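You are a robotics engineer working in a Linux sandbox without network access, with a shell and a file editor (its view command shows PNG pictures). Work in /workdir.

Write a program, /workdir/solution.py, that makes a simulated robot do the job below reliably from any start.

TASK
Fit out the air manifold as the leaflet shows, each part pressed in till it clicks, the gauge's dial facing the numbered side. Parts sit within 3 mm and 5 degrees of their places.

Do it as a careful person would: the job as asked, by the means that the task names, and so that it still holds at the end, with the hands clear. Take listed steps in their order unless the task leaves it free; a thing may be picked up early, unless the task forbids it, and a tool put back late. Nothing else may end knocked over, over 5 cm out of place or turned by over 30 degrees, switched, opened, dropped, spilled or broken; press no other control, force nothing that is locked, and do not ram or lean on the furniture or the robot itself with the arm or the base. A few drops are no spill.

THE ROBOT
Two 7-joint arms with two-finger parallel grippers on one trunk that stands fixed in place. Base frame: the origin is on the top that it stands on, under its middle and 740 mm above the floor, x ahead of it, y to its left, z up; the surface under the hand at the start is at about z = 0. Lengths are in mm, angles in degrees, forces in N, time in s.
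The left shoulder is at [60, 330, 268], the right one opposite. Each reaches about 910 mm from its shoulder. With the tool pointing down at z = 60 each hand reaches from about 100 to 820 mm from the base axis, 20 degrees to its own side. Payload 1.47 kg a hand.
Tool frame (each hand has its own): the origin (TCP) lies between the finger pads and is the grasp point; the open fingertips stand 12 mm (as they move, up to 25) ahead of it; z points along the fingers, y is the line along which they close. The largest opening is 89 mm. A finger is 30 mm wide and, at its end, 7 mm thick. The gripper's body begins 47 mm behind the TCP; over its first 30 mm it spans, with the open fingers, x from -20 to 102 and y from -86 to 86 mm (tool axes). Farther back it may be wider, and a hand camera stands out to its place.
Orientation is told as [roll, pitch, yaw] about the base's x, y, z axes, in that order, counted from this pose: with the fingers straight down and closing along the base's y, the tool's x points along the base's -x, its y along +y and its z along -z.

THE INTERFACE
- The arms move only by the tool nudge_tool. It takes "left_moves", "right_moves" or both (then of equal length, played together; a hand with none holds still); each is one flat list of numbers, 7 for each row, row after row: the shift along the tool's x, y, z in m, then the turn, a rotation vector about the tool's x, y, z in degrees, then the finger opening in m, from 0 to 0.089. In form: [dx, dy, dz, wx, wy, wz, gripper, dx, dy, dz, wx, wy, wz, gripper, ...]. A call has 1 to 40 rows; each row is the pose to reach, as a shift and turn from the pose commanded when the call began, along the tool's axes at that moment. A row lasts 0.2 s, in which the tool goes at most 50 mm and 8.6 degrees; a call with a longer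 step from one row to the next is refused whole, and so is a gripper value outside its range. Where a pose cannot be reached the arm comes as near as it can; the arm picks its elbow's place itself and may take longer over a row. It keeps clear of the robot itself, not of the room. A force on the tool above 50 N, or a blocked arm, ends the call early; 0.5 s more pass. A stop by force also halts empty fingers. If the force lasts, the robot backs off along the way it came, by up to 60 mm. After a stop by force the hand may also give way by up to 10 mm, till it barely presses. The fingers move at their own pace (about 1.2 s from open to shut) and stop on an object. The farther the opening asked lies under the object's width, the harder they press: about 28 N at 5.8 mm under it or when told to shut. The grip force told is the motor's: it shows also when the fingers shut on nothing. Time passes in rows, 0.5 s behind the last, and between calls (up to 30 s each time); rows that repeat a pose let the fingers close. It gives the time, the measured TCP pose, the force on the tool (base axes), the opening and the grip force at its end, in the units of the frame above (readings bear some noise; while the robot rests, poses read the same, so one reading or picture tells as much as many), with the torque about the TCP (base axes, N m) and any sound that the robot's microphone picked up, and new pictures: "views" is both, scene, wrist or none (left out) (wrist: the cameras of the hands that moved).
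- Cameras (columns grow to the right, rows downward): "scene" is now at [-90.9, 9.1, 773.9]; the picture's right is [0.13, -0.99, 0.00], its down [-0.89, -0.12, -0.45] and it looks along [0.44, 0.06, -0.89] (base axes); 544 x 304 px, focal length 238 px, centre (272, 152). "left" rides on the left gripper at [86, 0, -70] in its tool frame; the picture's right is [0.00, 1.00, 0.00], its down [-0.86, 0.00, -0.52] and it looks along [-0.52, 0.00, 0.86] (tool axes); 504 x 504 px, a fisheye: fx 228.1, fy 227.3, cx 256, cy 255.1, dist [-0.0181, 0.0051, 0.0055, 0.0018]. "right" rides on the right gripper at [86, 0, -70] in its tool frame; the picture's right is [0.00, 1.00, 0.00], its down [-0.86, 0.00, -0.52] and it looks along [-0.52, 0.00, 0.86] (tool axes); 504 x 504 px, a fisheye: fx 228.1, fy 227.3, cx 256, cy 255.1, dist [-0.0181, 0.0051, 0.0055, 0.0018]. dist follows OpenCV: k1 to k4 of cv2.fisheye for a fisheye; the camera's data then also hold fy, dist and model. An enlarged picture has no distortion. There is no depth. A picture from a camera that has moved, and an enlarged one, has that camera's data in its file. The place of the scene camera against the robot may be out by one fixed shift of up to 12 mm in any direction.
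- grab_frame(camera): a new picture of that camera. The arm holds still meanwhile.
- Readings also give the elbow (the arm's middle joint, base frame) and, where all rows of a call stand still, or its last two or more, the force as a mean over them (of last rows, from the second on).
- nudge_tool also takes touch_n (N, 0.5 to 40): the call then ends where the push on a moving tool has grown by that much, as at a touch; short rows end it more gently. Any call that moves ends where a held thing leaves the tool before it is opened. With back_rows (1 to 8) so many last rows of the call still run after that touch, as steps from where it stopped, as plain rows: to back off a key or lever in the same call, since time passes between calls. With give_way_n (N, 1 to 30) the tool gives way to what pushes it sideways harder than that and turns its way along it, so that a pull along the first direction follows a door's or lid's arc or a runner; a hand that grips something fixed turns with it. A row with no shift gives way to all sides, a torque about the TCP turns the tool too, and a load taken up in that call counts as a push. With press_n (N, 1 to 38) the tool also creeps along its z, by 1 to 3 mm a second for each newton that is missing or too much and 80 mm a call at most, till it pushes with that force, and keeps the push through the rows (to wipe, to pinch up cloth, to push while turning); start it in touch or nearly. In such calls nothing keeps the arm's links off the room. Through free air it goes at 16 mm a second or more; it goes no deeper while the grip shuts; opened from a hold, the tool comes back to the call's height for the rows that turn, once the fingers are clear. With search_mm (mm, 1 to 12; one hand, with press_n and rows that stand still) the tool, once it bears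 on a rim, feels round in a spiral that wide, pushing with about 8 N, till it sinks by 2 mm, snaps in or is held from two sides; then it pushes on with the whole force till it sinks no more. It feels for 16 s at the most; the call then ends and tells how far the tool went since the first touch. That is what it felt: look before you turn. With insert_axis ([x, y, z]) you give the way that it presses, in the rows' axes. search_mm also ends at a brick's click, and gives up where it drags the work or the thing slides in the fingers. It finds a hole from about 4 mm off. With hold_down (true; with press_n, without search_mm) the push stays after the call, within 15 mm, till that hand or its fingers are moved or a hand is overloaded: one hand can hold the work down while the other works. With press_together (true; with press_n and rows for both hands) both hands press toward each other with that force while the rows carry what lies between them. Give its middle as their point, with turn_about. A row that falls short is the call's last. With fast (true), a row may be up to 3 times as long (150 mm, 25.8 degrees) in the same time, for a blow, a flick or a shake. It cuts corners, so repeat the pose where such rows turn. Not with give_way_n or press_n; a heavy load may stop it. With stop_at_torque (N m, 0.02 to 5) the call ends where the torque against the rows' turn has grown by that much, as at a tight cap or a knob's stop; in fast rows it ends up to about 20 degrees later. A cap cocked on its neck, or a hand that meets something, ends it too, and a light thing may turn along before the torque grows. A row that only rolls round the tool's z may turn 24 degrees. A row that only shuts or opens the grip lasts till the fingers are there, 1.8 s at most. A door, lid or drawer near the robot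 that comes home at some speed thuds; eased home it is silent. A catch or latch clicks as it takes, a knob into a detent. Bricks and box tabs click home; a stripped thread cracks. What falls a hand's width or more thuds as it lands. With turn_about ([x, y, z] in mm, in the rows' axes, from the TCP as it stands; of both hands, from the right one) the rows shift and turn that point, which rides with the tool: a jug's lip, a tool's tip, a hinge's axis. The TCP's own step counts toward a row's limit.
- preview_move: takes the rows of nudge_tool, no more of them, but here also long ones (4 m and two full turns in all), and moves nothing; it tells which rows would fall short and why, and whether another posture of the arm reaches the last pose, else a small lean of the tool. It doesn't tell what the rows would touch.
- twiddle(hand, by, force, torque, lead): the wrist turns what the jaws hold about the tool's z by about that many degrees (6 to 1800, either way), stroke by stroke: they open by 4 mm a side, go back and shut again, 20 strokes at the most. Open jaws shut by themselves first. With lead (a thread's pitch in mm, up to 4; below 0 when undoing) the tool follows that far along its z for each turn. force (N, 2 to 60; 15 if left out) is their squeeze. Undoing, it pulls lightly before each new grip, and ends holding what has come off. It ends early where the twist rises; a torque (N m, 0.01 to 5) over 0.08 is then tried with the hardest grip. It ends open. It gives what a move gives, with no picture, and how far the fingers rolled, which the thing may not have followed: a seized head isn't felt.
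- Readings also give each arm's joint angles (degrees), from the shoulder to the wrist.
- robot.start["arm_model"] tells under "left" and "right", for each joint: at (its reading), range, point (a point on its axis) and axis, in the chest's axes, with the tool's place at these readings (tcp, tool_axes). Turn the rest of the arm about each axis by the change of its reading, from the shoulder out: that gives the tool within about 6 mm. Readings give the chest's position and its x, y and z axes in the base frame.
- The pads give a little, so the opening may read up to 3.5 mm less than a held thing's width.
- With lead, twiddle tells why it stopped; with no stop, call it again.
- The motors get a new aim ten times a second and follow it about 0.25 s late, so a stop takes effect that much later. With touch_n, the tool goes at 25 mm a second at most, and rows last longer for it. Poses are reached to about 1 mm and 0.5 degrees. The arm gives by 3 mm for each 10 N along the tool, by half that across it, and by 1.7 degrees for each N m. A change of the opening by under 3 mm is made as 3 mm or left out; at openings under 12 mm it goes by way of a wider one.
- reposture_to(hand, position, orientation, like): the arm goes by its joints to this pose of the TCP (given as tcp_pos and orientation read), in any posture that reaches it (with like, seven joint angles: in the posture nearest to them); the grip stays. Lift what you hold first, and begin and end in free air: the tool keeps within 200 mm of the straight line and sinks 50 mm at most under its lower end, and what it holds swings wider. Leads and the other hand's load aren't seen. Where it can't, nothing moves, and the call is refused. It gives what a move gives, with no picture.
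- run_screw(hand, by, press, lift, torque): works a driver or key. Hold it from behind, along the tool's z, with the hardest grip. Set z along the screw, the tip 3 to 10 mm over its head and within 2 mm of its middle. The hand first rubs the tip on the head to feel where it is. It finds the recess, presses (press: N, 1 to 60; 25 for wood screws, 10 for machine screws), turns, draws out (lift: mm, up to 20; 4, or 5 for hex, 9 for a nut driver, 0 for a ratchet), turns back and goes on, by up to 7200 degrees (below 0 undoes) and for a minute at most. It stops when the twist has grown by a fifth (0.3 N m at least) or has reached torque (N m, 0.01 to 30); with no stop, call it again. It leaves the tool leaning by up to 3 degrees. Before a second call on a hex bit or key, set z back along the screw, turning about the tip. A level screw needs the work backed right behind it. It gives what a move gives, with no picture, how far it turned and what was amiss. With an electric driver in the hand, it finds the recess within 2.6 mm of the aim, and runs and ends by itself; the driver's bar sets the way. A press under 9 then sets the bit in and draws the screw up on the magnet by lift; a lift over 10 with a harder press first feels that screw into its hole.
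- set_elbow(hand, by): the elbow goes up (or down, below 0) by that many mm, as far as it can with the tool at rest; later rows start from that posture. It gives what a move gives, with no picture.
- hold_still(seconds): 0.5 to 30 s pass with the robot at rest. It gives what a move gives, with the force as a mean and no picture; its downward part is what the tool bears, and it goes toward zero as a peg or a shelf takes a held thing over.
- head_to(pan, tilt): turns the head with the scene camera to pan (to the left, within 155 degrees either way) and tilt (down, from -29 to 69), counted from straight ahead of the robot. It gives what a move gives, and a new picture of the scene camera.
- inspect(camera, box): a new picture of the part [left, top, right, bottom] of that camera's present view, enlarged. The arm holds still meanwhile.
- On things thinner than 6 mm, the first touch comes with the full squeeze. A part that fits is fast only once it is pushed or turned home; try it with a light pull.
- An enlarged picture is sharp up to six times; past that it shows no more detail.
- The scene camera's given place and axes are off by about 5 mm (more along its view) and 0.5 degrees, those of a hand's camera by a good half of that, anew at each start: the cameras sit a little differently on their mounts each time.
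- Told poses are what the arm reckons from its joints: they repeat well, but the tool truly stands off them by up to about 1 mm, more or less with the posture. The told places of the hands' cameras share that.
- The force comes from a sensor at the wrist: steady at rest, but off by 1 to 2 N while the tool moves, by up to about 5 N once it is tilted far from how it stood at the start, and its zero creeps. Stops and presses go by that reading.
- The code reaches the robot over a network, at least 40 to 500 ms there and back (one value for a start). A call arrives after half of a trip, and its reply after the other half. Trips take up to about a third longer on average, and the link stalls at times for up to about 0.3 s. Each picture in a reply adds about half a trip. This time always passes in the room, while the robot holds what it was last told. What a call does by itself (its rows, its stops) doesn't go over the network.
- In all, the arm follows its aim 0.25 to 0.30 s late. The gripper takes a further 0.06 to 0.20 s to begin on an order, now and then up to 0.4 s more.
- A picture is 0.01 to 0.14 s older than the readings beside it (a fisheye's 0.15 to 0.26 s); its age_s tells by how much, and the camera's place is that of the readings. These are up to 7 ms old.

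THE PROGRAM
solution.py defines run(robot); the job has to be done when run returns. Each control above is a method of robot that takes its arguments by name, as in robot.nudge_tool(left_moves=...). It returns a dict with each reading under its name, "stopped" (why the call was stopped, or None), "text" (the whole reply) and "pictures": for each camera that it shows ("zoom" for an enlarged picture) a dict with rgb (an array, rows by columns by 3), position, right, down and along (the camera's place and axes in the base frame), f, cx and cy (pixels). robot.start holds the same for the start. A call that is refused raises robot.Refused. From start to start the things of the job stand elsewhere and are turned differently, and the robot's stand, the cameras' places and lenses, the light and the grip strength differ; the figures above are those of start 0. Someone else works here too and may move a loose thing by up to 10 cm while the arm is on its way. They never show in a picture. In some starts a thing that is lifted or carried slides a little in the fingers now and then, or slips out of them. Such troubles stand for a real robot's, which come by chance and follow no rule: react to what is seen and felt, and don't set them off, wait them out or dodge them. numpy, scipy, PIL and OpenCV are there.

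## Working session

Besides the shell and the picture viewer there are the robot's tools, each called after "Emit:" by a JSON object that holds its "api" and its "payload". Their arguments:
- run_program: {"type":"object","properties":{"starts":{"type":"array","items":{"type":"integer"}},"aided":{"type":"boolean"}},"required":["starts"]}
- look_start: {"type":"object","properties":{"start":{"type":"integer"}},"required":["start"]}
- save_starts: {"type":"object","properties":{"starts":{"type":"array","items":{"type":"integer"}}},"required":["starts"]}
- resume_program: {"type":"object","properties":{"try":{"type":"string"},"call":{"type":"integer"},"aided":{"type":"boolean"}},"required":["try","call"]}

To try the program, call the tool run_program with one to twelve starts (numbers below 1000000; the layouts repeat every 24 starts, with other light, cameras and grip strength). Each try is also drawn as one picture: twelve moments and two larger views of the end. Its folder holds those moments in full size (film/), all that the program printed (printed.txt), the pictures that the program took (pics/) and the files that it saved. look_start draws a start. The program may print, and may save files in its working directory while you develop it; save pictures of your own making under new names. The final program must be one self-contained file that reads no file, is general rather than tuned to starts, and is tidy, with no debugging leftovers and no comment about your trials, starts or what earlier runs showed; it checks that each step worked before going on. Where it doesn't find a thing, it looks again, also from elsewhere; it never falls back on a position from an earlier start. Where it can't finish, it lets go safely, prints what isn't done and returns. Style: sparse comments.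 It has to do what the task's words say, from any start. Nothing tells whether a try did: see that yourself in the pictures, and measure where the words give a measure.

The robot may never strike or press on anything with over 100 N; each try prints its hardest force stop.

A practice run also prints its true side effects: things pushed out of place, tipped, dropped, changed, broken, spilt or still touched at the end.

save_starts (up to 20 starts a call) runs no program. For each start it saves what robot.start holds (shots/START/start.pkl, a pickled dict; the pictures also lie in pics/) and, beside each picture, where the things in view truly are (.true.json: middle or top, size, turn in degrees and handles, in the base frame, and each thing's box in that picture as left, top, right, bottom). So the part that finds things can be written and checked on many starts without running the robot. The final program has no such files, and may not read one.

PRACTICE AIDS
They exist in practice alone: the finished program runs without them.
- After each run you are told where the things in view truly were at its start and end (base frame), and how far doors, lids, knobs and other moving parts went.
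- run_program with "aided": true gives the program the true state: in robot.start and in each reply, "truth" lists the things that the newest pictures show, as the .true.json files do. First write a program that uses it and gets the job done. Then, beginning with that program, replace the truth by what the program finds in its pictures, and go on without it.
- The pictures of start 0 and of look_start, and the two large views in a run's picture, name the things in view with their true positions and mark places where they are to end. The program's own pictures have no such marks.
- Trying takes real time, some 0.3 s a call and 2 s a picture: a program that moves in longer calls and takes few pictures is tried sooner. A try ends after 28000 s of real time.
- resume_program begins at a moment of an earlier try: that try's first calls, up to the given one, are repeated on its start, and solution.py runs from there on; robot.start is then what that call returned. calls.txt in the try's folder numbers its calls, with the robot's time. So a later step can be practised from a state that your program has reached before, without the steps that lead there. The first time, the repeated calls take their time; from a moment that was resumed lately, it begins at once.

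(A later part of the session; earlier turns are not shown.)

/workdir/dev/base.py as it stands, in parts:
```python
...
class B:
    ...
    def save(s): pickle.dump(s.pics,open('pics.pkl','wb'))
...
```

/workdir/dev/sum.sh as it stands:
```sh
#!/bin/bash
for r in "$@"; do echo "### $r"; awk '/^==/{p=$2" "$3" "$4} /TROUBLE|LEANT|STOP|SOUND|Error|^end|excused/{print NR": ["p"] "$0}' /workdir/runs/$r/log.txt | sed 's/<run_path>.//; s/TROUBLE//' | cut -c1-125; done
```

Emit:
{"api": "run_program", "payload": {"starts": [60,62,64], "aided": true}}

```text
start 60: the program ran to its end; ended at 1406 s after 734 calls; force stops 0; side effects: none; picture: runs/039_start60/film.png
truly, at the start (base frame, mm): red manifold block middle [305.0, 89.0, 19.0], turned -92.0 degrees; large brass cartridge middle [230.0, 247.0, 18.0], turned -152.0 degrees; blue release collet middle [174.0, 0.0, 9.0], turned 21.0 degrees; large brass cartridge middle [99.0, 167.0, 12.0], turned -169.0 degrees; blue release collet middle [120.0, -58.0, 9.0], turned -78.0 degrees; small brass cartridge middle [445.0, 280.0, 12.0], turned -37.0 degrees; orange release collet middle [396.0, 85.0, 9.0], turned -115.0 degrees; large brass cartridge middle [123.0, 250.0, 12.0], turned 23.0 degrees; blue release collet middle [143.0, 88.0, 9.0], turned -100.0 degrees; small brass cartridge middle [422.0, 342.0, 12.0], turned -9.0 degrees; orange release collet middle [495.0, -244.0, 9.0], turned 103.0 degrees; push-in hose tail middle [281.0, -49.0, 9.0], turned -103.0 degrees; push-in hose tail middle [113.0, -116.0, 9.0], turned -63.0 degrees; yellow blanking stopper middle [151.0, 179.0, 10.0], turned -102.0 degrees; sintered bronze silencer middle [415.0, 35.0, 8.0], turned 75.0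 degrees; black pressure gauge middle [419.0, -46.0, 10.0], turned -173.0 degrees
truly, at the end (base frame, mm): red manifold block middle [305.0, 89.0, 19.0], turned -92.0 degrees; large brass cartridge middle [307.0, 166.0, 36.0], turned -125.0 degrees; large brass cartridge middle [306.0, 126.0, 36.0], turned 113.0 degrees; blue release collet middle [304.0, 46.0, 47.0], turned -3.0 degrees; small brass cartridge middle [302.0, 6.0, 36.0], turned -84.0 degrees; orange release collet middle [305.0, 86.0, 47.0], turned -43.0 degrees; large brass cartridge middle [304.0, 46.0, 36.0], turned -9.0 degrees; blue release collet middle [306.0, 126.0, 47.0], turned -131.0 degrees; small brass cartridge middle [305.0, 86.0, 36.0], turned 5.0 degrees; orange release collet middle [302.0, 6.0, 47.0], turned 86.0 degrees; push-in hose tail middle [304.0, 46.0, 58.0], turned 149.0 degrees; yellow blanking stopper middle [306.0, 126.0, 53.0], turned 179.0 degrees; sintered bronze silencer middle [302.0, 6.0, 57.0], turned 88.0 degrees; black pressure gauge middle [305.0, 86.0, 69.0], turned -92.0 degrees; amber clear cover middle [226.0, -535.0, 32.0], turned -90.0 degrees; heavy fork contact middle [232.0, -378.0, 24.0], turned -111.0 degrees

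start 62: the program ran to its end; ended at 1527 s after 898 calls; force stops 0; side effects: none; picture: runs/039_start62/film.png
truly, at the start (base frame, mm): red manifold block middle [304.0, 86.0, 19.0], turned -89.0 degrees; large brass cartridge middle [132.0, 159.0, 12.0], turned 103.0 degrees; blue release collet middle [186.0, 81.0, 9.0], turned -87.0 degrees; large brass cartridge middle [156.0, 222.0, 12.0], turned 90.0 degrees; blue release collet middle [97.0, 3.0, 9.0], turned -103.0 degrees; small brass cartridge middle [388.0, 178.0, 12.0], turned -158.0 degrees; large brass cartridge middle [242.0, 373.0, 12.0], turned -165.0 degrees; blue release collet middle [262.0, -230.0, 9.0], turned 178.0 degrees; small brass cartridge middle [228.0, 248.0, 18.0], turned 17.0 degrees; orange release collet middle [439.0, -116.0, 9.0], turned 92.0 degrees; push-in hose tail middle [124.0, 57.0, 9.0], turned 86.0 degrees; push-in hose tail middle [411.0, -26.0, 9.0], turned 148.0 degrees; yellow blanking stopper middle [452.0, 99.0, 10.0], turned -104.0 degrees; sintered bronze silencer middle [56.0, 237.0, 8.0], turned 112.0 degrees; black pressure gauge middle [129.0, -80.0, 10.0], turned -30.0 degrees; tall brass pillar middle [460.0, 477.0, 64.0], turned 21.0 degrees
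truly, at the end (base frame, mm): red manifold block middle [303.0, 85.0, 19.0], turned -90.0 degrees; large brass cartridge middle [303.0, 43.0, 36.0], turned 163.0 degrees; blue release collet middle [303.0, 123.0, 47.0], turned -177.0 degrees; large brass cartridge middle [303.0, 163.0, 36.0], turned 105.0 degrees; blue release collet middle [303.0, 43.0, 47.0], turned -88.0 degrees; small brass cartridge middle [303.0, 83.0, 36.0], turned 157.0 degrees; orange release collet middle [303.0, 3.0, 47.0], turned -84.0 degrees; large brass cartridge middle [303.0, 123.0, 36.0], turned 150.0 degrees; small brass cartridge middle [303.0, 3.0, 36.0], turned 32.0 degrees; orange release collet middle [303.0, 83.0, 47.0], turned 2.0 degrees; push-in hose tail middle [303.0, 43.0, 58.0], turned 169.0 degrees; push-in hose tail middle [303.0, 163.0, 58.0], turned 169.0 degrees; yellow blanking stopper middle [303.0, 123.0, 53.0], turned -1.0 degrees; sintered bronze silencer middle [303.0, 3.0, 57.0], turned 90.0 degrees; black pressure gauge middle [303.0, 83.0, 69.0], turned -90.0 degrees; black plunger switch middle [220.0, 543.0, 23.0], turned -91.0 degrees

start 64: the program ran to its end; ended at 1615 s after 843 calls; force stops 0; side effects: none; picture: runs/039_start64/film.png
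truly, at the start (base frame, mm): red manifold block middle [314.0, 66.0, 19.0], turned -95.0 degrees; large brass cartridge middle [70.0, 64.0, 12.0], turned -144.0 degrees; blue release collet middle [225.0, 75.0, 16.0], turned 85.0 degrees; large brass cartridge middle [128.0, 132.0, 12.0], turned 83.0 degrees; blue release collet middle [219.0, -30.0, 9.0], turned 128.0 degrees; small brass cartridge middle [88.0, 243.0, 12.0], turned -72.0 degrees; orange release collet middle [251.0, -248.0, 9.0], turned -58.0 degrees; large brass cartridge middle [82.0, 198.0, 12.0], turned -92.0 degrees; blue release collet middle [113.0, -154.0, 9.0], turned -45.0 degrees; small brass cartridge middle [152.0, 180.0, 12.0], turned -93.0 degrees; orange release collet middle [313.0, -223.0, 9.0], turned 129.0 degrees; push-in hose tail middle [147.0, -57.0, 9.0], turned 153.0 degrees; push-in hose tail middle [132.0, 71.0, 9.0], turned 132.0 degrees; yellow blanking stopper middle [431.0, 14.0, 10.0], turned 75.0 degrees; sintered bronze silencer middle [272.0, 202.0, 8.0], turned -92.0 degrees; black pressure gauge middle [428.0, 126.0, 10.0], turned -34.0 degrees
truly, at the end (base frame, mm): red manifold block middle [313.0, 65.0, 19.0], turned -96.0 degrees; large brass cartridge middle [309.0, 23.0, 36.0], turned 107.0 degrees; blue release collet middle [309.0, 23.0, 47.0], turned 145.0 degrees; large brass cartridge middle [317.0, 103.0, 36.0], turned 2.0 degrees; blue release collet middle [321.0, 142.0, 47.0], turned -58.0 degrees; small brass cartridge middle [313.0, 63.0, 36.0], turned 89.0 degrees; orange release collet middle [313.0, 63.0, 47.0], turned -76.0 degrees; large brass cartridge middle [321.0, 142.0, 36.0], turned 112.0 degrees; blue release collet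 middle [317.0, 103.0, 47.0], turned 25.0 degrees; small brass cartridge middle [305.0, -17.0, 36.0], turned -159.0 degrees; orange release collet middle [305.0, -17.0, 47.0], turned -162.0 degrees; push-in hose tail middle [309.0, 23.0, 58.0], turned 163.0 degrees; push-in hose tail middle [321.0, 142.0, 58.0], turned 162.0 degrees; yellow blanking stopper middle [317.0, 103.0, 53.0], turned 176.0 degrees; sintered bronze silencer middle [305.0, -17.0, 57.0], turned 175.0 degrees; black pressure gauge middle [313.0, 63.0, 69.0], turned -96.0 degrees
```

```bash
cd /workdir && dev/sum.sh 039_start60 039_start62 039_start64 2>&1 | cut -c1-220 | head -80; for r in 039_start60 039_start62 039_start64; do tail -3 runs/$r/printed.txt | cut -c1-200; done
```

```text
### 039_start60
376: [gauge 3 1566] end 1739 1406.2 734
### 039_start62
18: []    excused: of the above exception, another exception occurred:
80: [small cartridge 3]  the small cartridge is not between the fingers 
303: [hose tail 4]  the hose tail is not where it was seen 
313: [hose tail 4]  the hose tail has moved 
316: [hose tail 4]    excused: Refusal: reposture_to was refused: it found no way there; nothing moved
359: [silencer 5 1520]    excused: Trouble: no free way for the arm
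360: [silencer 5 1520]  the right hand cannot get there 
363: [silencer 5 1520]    excused: Trouble: no free way for the arm
427: [gauge 3 1770] end 1893 1526.8 898
### 039_start64
18: []    excused: Refusal: reposture_to was refused: it found no way there; nothing moved
51: [large cartridge 2]  the large cartridge is not between the fingers 
238: [hose tail 1]    excused: Refusal: reposture_to was refused: it found no way there; nothing moved
246: [hose tail 1]  the hose tail has moved 
307: [hose tail 4]    excused: Refusal: reposture_to was refused: it found no way there; nothing moved
317: [hose tail 4]  the hose tail has moved 
414: [gauge 3 1875] end 1998 1615.1 843
```

View /workdir/runs/039_start60/film.png

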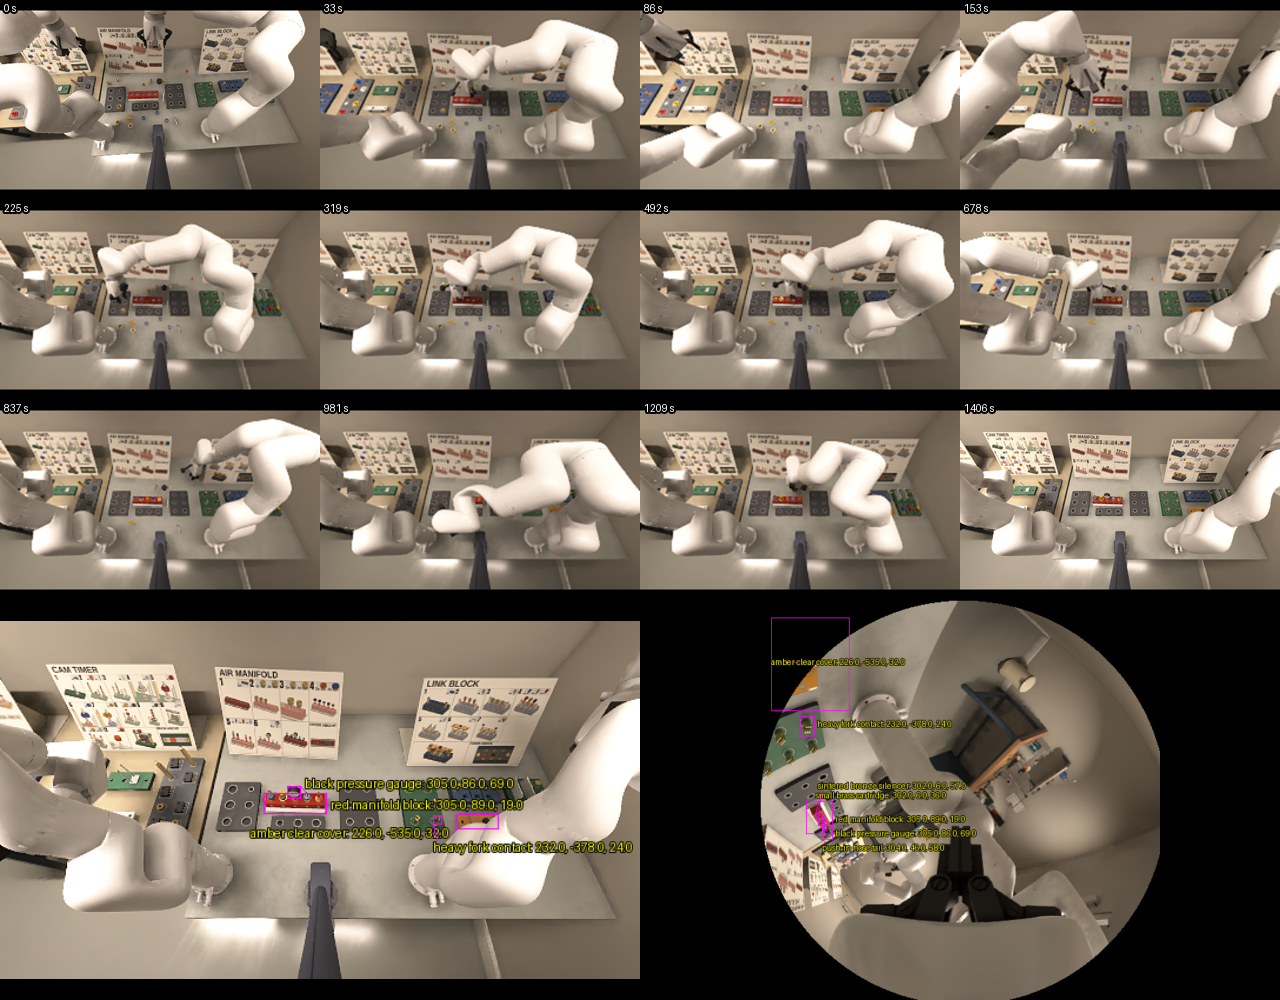

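```bash
cd /workdir && ls runs/039_start60/pics | tail -12; tail -25 runs/039_start60/log.txt | cut -c1-200; grep -n "def " src/f_job.py
```

```text
745_zoom.json
745_zoom.png
750_zoom.json
750_zoom.png
753_zoom.json
753_zoom.png
759_zoom.json
759_zoom.png
772_zoom.json
772_zoom.png
773_zoom.json
773_zoom.png
grasp left stem 9.0 20.0 7.7
   tipped 0.53 0.55
second [402.1 114.6   9.7] [-0.8 -0.4 -1.7] 0.53 88.3 TRUE[-1.1 -0.6  0.3] 90
   third 0.56 TRUE[-1.  -0.6  0.3] 90
   down -0.05197319314959938 [ 0.1 -0.2 -0.1] [-0.3 -0.1 -0.6]
   take gauge 10 9.7 [-0.3 -0.2 -0.7]
in hand gauge [-1.2 -0.1  0.5] [ 0.1  0.2 -0.3] 0.54 [14 22 15 15 29 22  9  6  9 17 12]
    TRUE[ 0.3 -1.6  0.1] 90
in hand gauge [ 0.5 -0.   0.8] [0.  0.1 0.6] 0.53 [21 12 25 11 26 30 16 12 20 20  7]
    TRUE[-1.8  1.8  0.9] 67
meet [337.6  31.1 151. ] [ 0.5 -0.2 -0.8] [-0.4  0.8 -0.4] (np.float64(2.420160347483276), np.int64(277))
taker [ 1.4 -0.5  0.8] 0.45 TRUE[-1.4  0.4  0.1] 67
   in -0.32503510417083065 [-0.4  0.2 -0.1] [ 0.8 -0.7 -0.5]
   take gauge 20 20.0 [-0.9 -0.8  0.1]
port 3 [ 1.  -0.8  0.8] 0.26 0.63
in hand gauge [-0.9 -1.6  0.5] [ 0.2 -0.3  0. ] 0.67 [ 41  40  34  32  25  26 -10 -10  -8 -16 -19]
    TRUE[-1.9 -0.8 -0.5] 1
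   rim 0.2
in hand gauge [-0.1 -0.  -0. ] [ 0.  -0.3 -0. ] 0.68 [ 45  45  45   8  45  45  -6   5 -17 -15 -17]
   insert 20.7 of 20.5 [-0.  -0.1 20.7]
   bear {'press_n': 32, 'give_way_n': 3} [304.9  85.7 102.4] [-1.2 -3.4 27.2] True
   top [0.2 0.1 0.2] [-0.5 -1.1  0.8] True
HOME gauge 3 True 0.2 [0.2 0.1]
posture off 733 [-29.6  -0.3  29.8   0.2  -0.1  -0.1   0.2] [ 53.4   0.2 -61.4 108.3 -11.6 109.1  71.1]
end 1739 1406.2 734
5:def lifted(hand, T, opening=None):
23:def viewpoints(room, point, distance, leans, tilts=(15, 0, 31)):
39:    def __init__(self, robot):
51:    def use(self, hand):
55:    def visit(self, point, poses, costs, hands=None):
69:    def bound_sides(self, work, free):
76:    def prepare(self):
84:    def wide_views(self):
98:    def find_block(self, measure):
105:    def calibrate(self, rough):
137:    def measure_block(self, rough):
149:    def measure_cards(self):
167:    def survey(self, wanted=None, near=None):
200:    def inserts(self, hand, number):
209:    def grasp_ways(self, hand, part, number, seen):
222:    def grasp_cost(self, hand, part, number, seen):
226:    def look_closely(self, hand, part, leans):
243:    def examine(self, hand, part):
268:    def pick(self, part, number):
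326:    def look_in_hand(self, hand):
337:    def hand_over(self, giver):
393:    def offers(self, taker, giver, T):
411:    def bare_spots(self, hand):
416:        def upward(rest):
437:    def put_down(self, hand, number=None):
465:    def look_at_port(self, hand, number):
480:    def insertion(self, hand, number, height, yaw):
488:    def feel_rim(self, hand, number, yaw, view):
500:        def resting(T, way=up):
506:    def insert(self, hand, number):
545:    def press_home(self, hand, kind, number):
569:    def take_out(self, hand, kind, number, proud):
581:    def candidate(self, kind):
590:    def advance(self, kind, number):
605:    def back_off(self):
611:    def fit(self, kind, number):
626:    def recover(self, trouble, kind):
638:    def finish(self):
650:def run(robot):
```

```bash
cd /workdir && sed -n 460,700p src/f_job.py
```

```text
        hand.let_go()
        hand.withdraw(lifted(hand, hand.aim))

    # Fitting

    def look_at_port(self, hand, number):
        """Finds the block again from where the hand is; False if it is not where it was."""
        room = self.room
        view = hand.mask(hand.look(room.port(number, BLOCK_TOP + 8)[:3, 3], 52))
        if hand.load:
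            view.usable[view.outline(apply(hand.T @ hand.load.T, hand.load.kind.skin))] = 0
        bodies, centre = room.block_bodies(), np.array([PORTS[number - 1], 0, BLOCK_TOP])
        tries = [room.block] + [T for _, T in search(view, bodies, [room.block], grid(6, 6, 1.2), 1.2, 2)]
        T, score = max((refine([view], bodies, T, np.diag([2, 2, 1, 0.2, 0.2, 0.5]), 1.5, centre) for T in tries),
                       key=lambda f: f[1])
        log("port", number, apply(T, centre) - apply(room.block, centre), round(yaw_of(T[:3, 0]) - yaw_of(room.block[:3, 0]), 2), round(score, 2))  #DEV
        if score > 0.3:
            room.block = shifted(flat(T), (apply(T, centre) - apply(flat(T), centre)) * (1, 1, 0))
        return score > 0.3

    def insertion(self, hand, number, height, yaw):
        """The tool's pose that stands the held part in a port, the fingers turned by `yaw` from across the block."""
        port = self.room.port(number, height)
        if hand.load.kind is GAUGE:
            return port @ inverse(hand.load.T)
        R = swing(hand.load.T[:3, 2], -EZ)
        return port @ pose(R=turn(EZ * yaw) @ DOWN @ R) @ pose(-hand.load.T[:3, 3])

    def feel_rim(self, hand, number, yaw, view):
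        """Touches the port's rim with the part's foot: one picture alone leaves its distance in doubt."""
        part, kind = hand.load, hand.load.kind
        rim = self.insertion(hand, number, kind.mouth, yaw) @ pose((0, 5, 0))
        hand.slide(shifted(rim, 14 * EZ))
        short = hand.feel(shifted(rim, -9 * EZ), 3, 3.0)
        log("   rim", round(short - 9, 1))  #DEV
        if short < 1:
            raise Trouble(f"the {kind.name} is not held as it seemed")
        touched, up = hand.T, hand.T[2, :3]
        hand.move(shifted(touched, 6 * EZ))

        def resting(T, way=up):
            return shifted(T, way / (way @ up) * (kind.mouth - apply(touched @ T, kind.skin)[:, 2].min()))

        part.T = resting(part.T, view.eye - part.middle())
        part.T = held_pose(view, part, hand.width, grid(14, 1.8, 0.6) @ axes(up, EX).T, resting, 0.1, up)

    def insert(self, hand, number):
        """Sets the held part into its port, deep enough to stand by itself."""
        kind = hand.load.kind
        self.use(hand)
        yaws = [0] if kind is GAUGE else [flip + turned for turned in (0, 15, -15, 30, -30) for flip in (0, 180)]
        lows = [self.insertion(hand, number, kind.seat + 3, yaw) for yaw in yaws]
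        ways = [[lifted(hand, T), T] for T in lows]
        yaw = yaws[hand.go(ways, [abs((yaw + 90) % 180 - 90) / 8 for yaw in yaws])]
        for _ in range(3):
            if not self.look_at_port(hand, number) and not self.block_checked:
                raise Moved("the block is not where it was")
            self.block_checked = False
            view = self.look_in_hand(hand)
            if angle(hand.load.T[:3, 2], -EZ) > 22 or abs(hand.load.middle()[0]) > 14:
                raise Trouble(f"the {kind.name} has slid too far in the fingers")
            self.feel_rim(hand, number, yaw, view)
            mouth = self.insertion(hand, number, kind.mouth, yaw)
            fingertips = apply(mouth, finger_spheres(hand.width)[:, :3])[:, 2].min()
            depth = min(kind.mouth - kind.seat - 2.5, fingertips - kind.mouth - 1)
            if depth < 3:
                raise Trouble(f"the {kind.name} sits too deep in the fingers")
            hand.slide(shifted(mouth, 6 * EZ))
            hand.feel(shifted(mouth, 2 * EZ), 4, 2)
            short = hand.feel(shifted(mouth, -depth * EZ), 8, 2)
            log("   insert", round(depth - short, 1), "of", round(depth, 1), (hand.T - mouth)[:3, 3] @ mouth[:3, :3])  #DEV
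            if short > min(1.5, depth / 4):
                hand.seek(9, 3.5)
                log("   sought", (hand.T - mouth)[:3, 3] @ mouth[:3, :3])  #DEV
            if mouth[2, 3] - hand.T[2, 3] > 0.72 * depth:
                self.placed = True
                if kind is GAUGE:
                    hand.clicked = False
                    hand.press(32)
                hand.let_go(3)
                return hand.slide(shifted(hand.T, EZ * (kind.length - kind.hold + 12)))
            hand.slide(shifted(hand.T, (mouth[2, 3] - hand.T[2, 3] + 8) * EZ))
            hand.withdraw()
        raise Trouble(f"the {kind.name} does not go into port {number}")

    def press_home(self, hand, kind, number):
        """Presses a part that stands in its port with the shut fingertips, till it clicks."""
        top = self.room.port(number, kind.seat + kind.length)[:3, 3]
        home = pose(top + EZ * tip_depth(0), axes(-EZ, hand.T[:3, 0]))
        hand.grip(0)
        for force, slack in ((35, 0), (38, 0.7), (38, 0.7)):
            hand.slide(shifted(home, EZ * np.clip(hand.T[2, 3] - home[2, 3] - 3, 8, 30)))
            proud = hand.feel(shifted(home, -4 * EZ), 4) - 4
            log("   top", hand.T[:3, 3] - home[:3, 3], hand.force, hand.clicked)  #DEV
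            if proud < -3:
                self.placed = False
                raise Lost(f"the {kind.name} is not in port {number}", top)
            if not (kind is GAUGE and hand.clicked and proud < 1.2):
                proud = hand.press(force if proud < 5 else 12) - home[2, 3]
            log("HOME", kind.name, number, hand.clicked, round(proud, 1), hand.T[:2, 3] - home[:2, 3])  #DEV
            seated = proud < slack + (1.5 if hand.clicked else 0.5)
            if seated:
                self.placed = False
                self.room.fitted.append((kind, number))
            hand.move(shifted(hand.T, 10 * EZ))
            if seated:
                return hand.withdraw(lifted(hand, hand.aim))
        self.take_out(hand, kind, number, proud)

    def take_out(self, hand, kind, number, proud):
        """Lifts a part that will not go home out of its port again."""
        T = self.room.port(number, kind.seat + proud)
        across = T[:3, 0] * np.sign(T[:3, 0] @ hand.T[:3, 0])
        target = pose(apply(T, EZ * (kind.hold + tip_depth(kind.width))), axes(-EZ, across))
        hand.grip(kind.width + 12)
        hand.slide(shifted(target, EZ * (kind.length - kind.hold + 8)))
        hand.feel(target, 4)
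        hand.take(kind, T, kind.width)
        hand.load.use, self.placed = "head", False
        hand.withdraw(lifted(hand, hand.aim))

    def candidate(self, kind):
        for doubt in (0, 0.04, 0.1, 0.1, 0.2):
            parts = [part for part in self.room.loose if part.kind is kind]
            scores = [part.score - 0.1 * self.room.misses(part) for part in parts]
            if parts and max(scores) > max(0.2, kind.sure - doubt):
                return parts[int(np.argmax(scores))]
            self.survey(kind)
        raise Trouble(f"no {kind.name} is to be found")

    def advance(self, kind, number):
        """Takes the part one stage nearer to its port."""
        hand = next((hand for hand in self.hands if hand.load), None)
        if self.placed:
            self.press_home(self.busy, kind, number)
        elif hand is None:
            self.pick(self.candidate(kind), number)
        elif hand.load.use == "move":
            self.put_down(hand, number)
        elif hand.load.use == "stem":
            self.hand_over(hand)
        else:
            hand.clicked = False
            self.insert(hand, number)

    def back_off(self):
        for hand in self.hands:
            if not hand.load and hand.refuge is not None and norm(hand.refuge[:3, 3] - hand.T[:3, 3]) > 3:
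                hand.let_go(3)
            hand.withdraw()

    def fit(self, kind, number):
        trouble = None
        for _ in range(30):
            try:
                if trouble:
                    self.recover(trouble, kind)
                    trouble = None
                if (kind, number) in self.room.fitted:
                    return
                self.advance(kind, number)
            except FAILURES as raised:
                trouble = raised
                log("TROUBLE", trouble, "" if isinstance(trouble, Trouble) else traceback.format_exc())  #DEV
        raise trouble or Trouble(f"no hold on the {kind.name} would do")

    def recover(self, trouble, kind):
        self.back_off()
        if isinstance(trouble, Moved):
            self.find_block(self.measure_block)
            self.block_checked = True
        elif isinstance(trouble, Lost):
            self.survey(kind, trouble.place)
        else:
            for hand in self.hands:
                if hand.load:
                    hand.load.use = "move"

    def finish(self):
        """Sets down whatever is still held, and moves both hands clear."""
        for hand in self.hands:
            for _ in range(3):
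                with suppress(*FAILURES):
                    self.back_off()
                    if hand.load:
                        self.put_down(hand)
                    hand.park()
                    break


def run(robot):
    job = Job(robot)
    robot.job = job  #DEV
    try:
        job.prepare()
        for kind, number in STEPS:
            if STEPS.index((kind, number)) not in ORDER: continue  #DEV
            log("==", kind.name, number, round(time.time() - BEGUN), robot.last["time"], robot.n)  #DEV
            LIMIT[0] = time.time() + 1100  #DEV
            job.fit(kind, number)
    except FAILURES as trouble:
        log(traceback.format_exc())  #DEV
        print(f"Stopped: {trouble}.")
    job.finish()
    for kind, number in STEPS:
        if (kind, number) not in job.room.fitted:
            print(f"Not done: the {kind.name} in port {number}.")
```

View /workdir/runs/039_start60/pics/773_zoom.png

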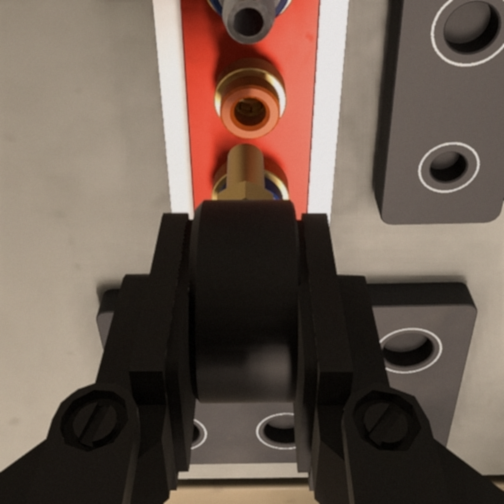

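```bash
cd /workdir && ls runs/039_start60/ runs/039_start60/film; python3 -c "
from PIL import Image
import glob
for f in sorted(glob.glob('runs/039_start60/film/*.png'))[-4:]: print(f, Image.open(f).size)"; grep HOME runs/039_start60/log.txt
```

```text
runs/039_start60/:
calls.txt
film
film.png
log.txt
pics
printed.txt
rec.pkl
solution.py

runs/039_start60/film:
00_0s.png
01_33s.png
02_86s.png
03_153s.png
04_225s.png
05_319s.png
06_492s.png
07_678s.png
08_837s.png
09_981s.png
10_1209s.png
11_1406s.png
runs/039_start60/film/08_837s.png (640, 400)
runs/039_start60/film/09_981s.png (640, 400)
runs/039_start60/film/10_1209s.png (640, 400)
runs/039_start60/film/11_1406s.png (640, 400)
HOME large cartridge 1 True 0.5 [-0.6 -2. ]
HOME large cartridge 2 True 0.4 [-1.  -3.1]
HOME small cartridge 3 True 0.5 [-3.5  3.1]
HOME large cartridge 4 True 0.3 [-3.  -4.5]
HOME small cartridge 5 True 0.6 [-2.8  3.1]
HOME blue collet 1 True 0.4 [-3.4  2.6]
HOME blue collet 2 True 0.7 [-4.9  3.4]
HOME orange collet 3 True 0.5 [-3.5  3.4]
HOME blue collet 4 True 0.6 [-2.   2.6]
HOME orange collet 5 True 0.4 [-2.5 -4.4]
HOME hose tail 1 True 0.3 [-0.7 -1.7]
HOME stopper 2 True 0.4 [-2.9  3.2]
HOME hose tail 4 True 0.4 [-3.5 -4.3]
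HOME silencer 5 True 0.7 [-2.3  3.6]
HOME gauge 3 True 0.2 [0.2 0.1]
```

```bash
cd /workdir && python3 -c "
from PIL import Image
im=Image.open('runs/039_start60/film/11_1406s.png').crop((245,160,345,215)).resize((1000,550),Image.LANCZOS); im.save('/tmp/b.png')"; python3 dev/final.py | grep -v "unused local"; cp solution.py /tmp/final_040.py; md5sum solution.py
```

```text
unused globals {'run'}
stored only []
unused methods []
blank runs 0 lines 2205
532baf9a46119c5031ddf03b0a46af5e  solution.py
```

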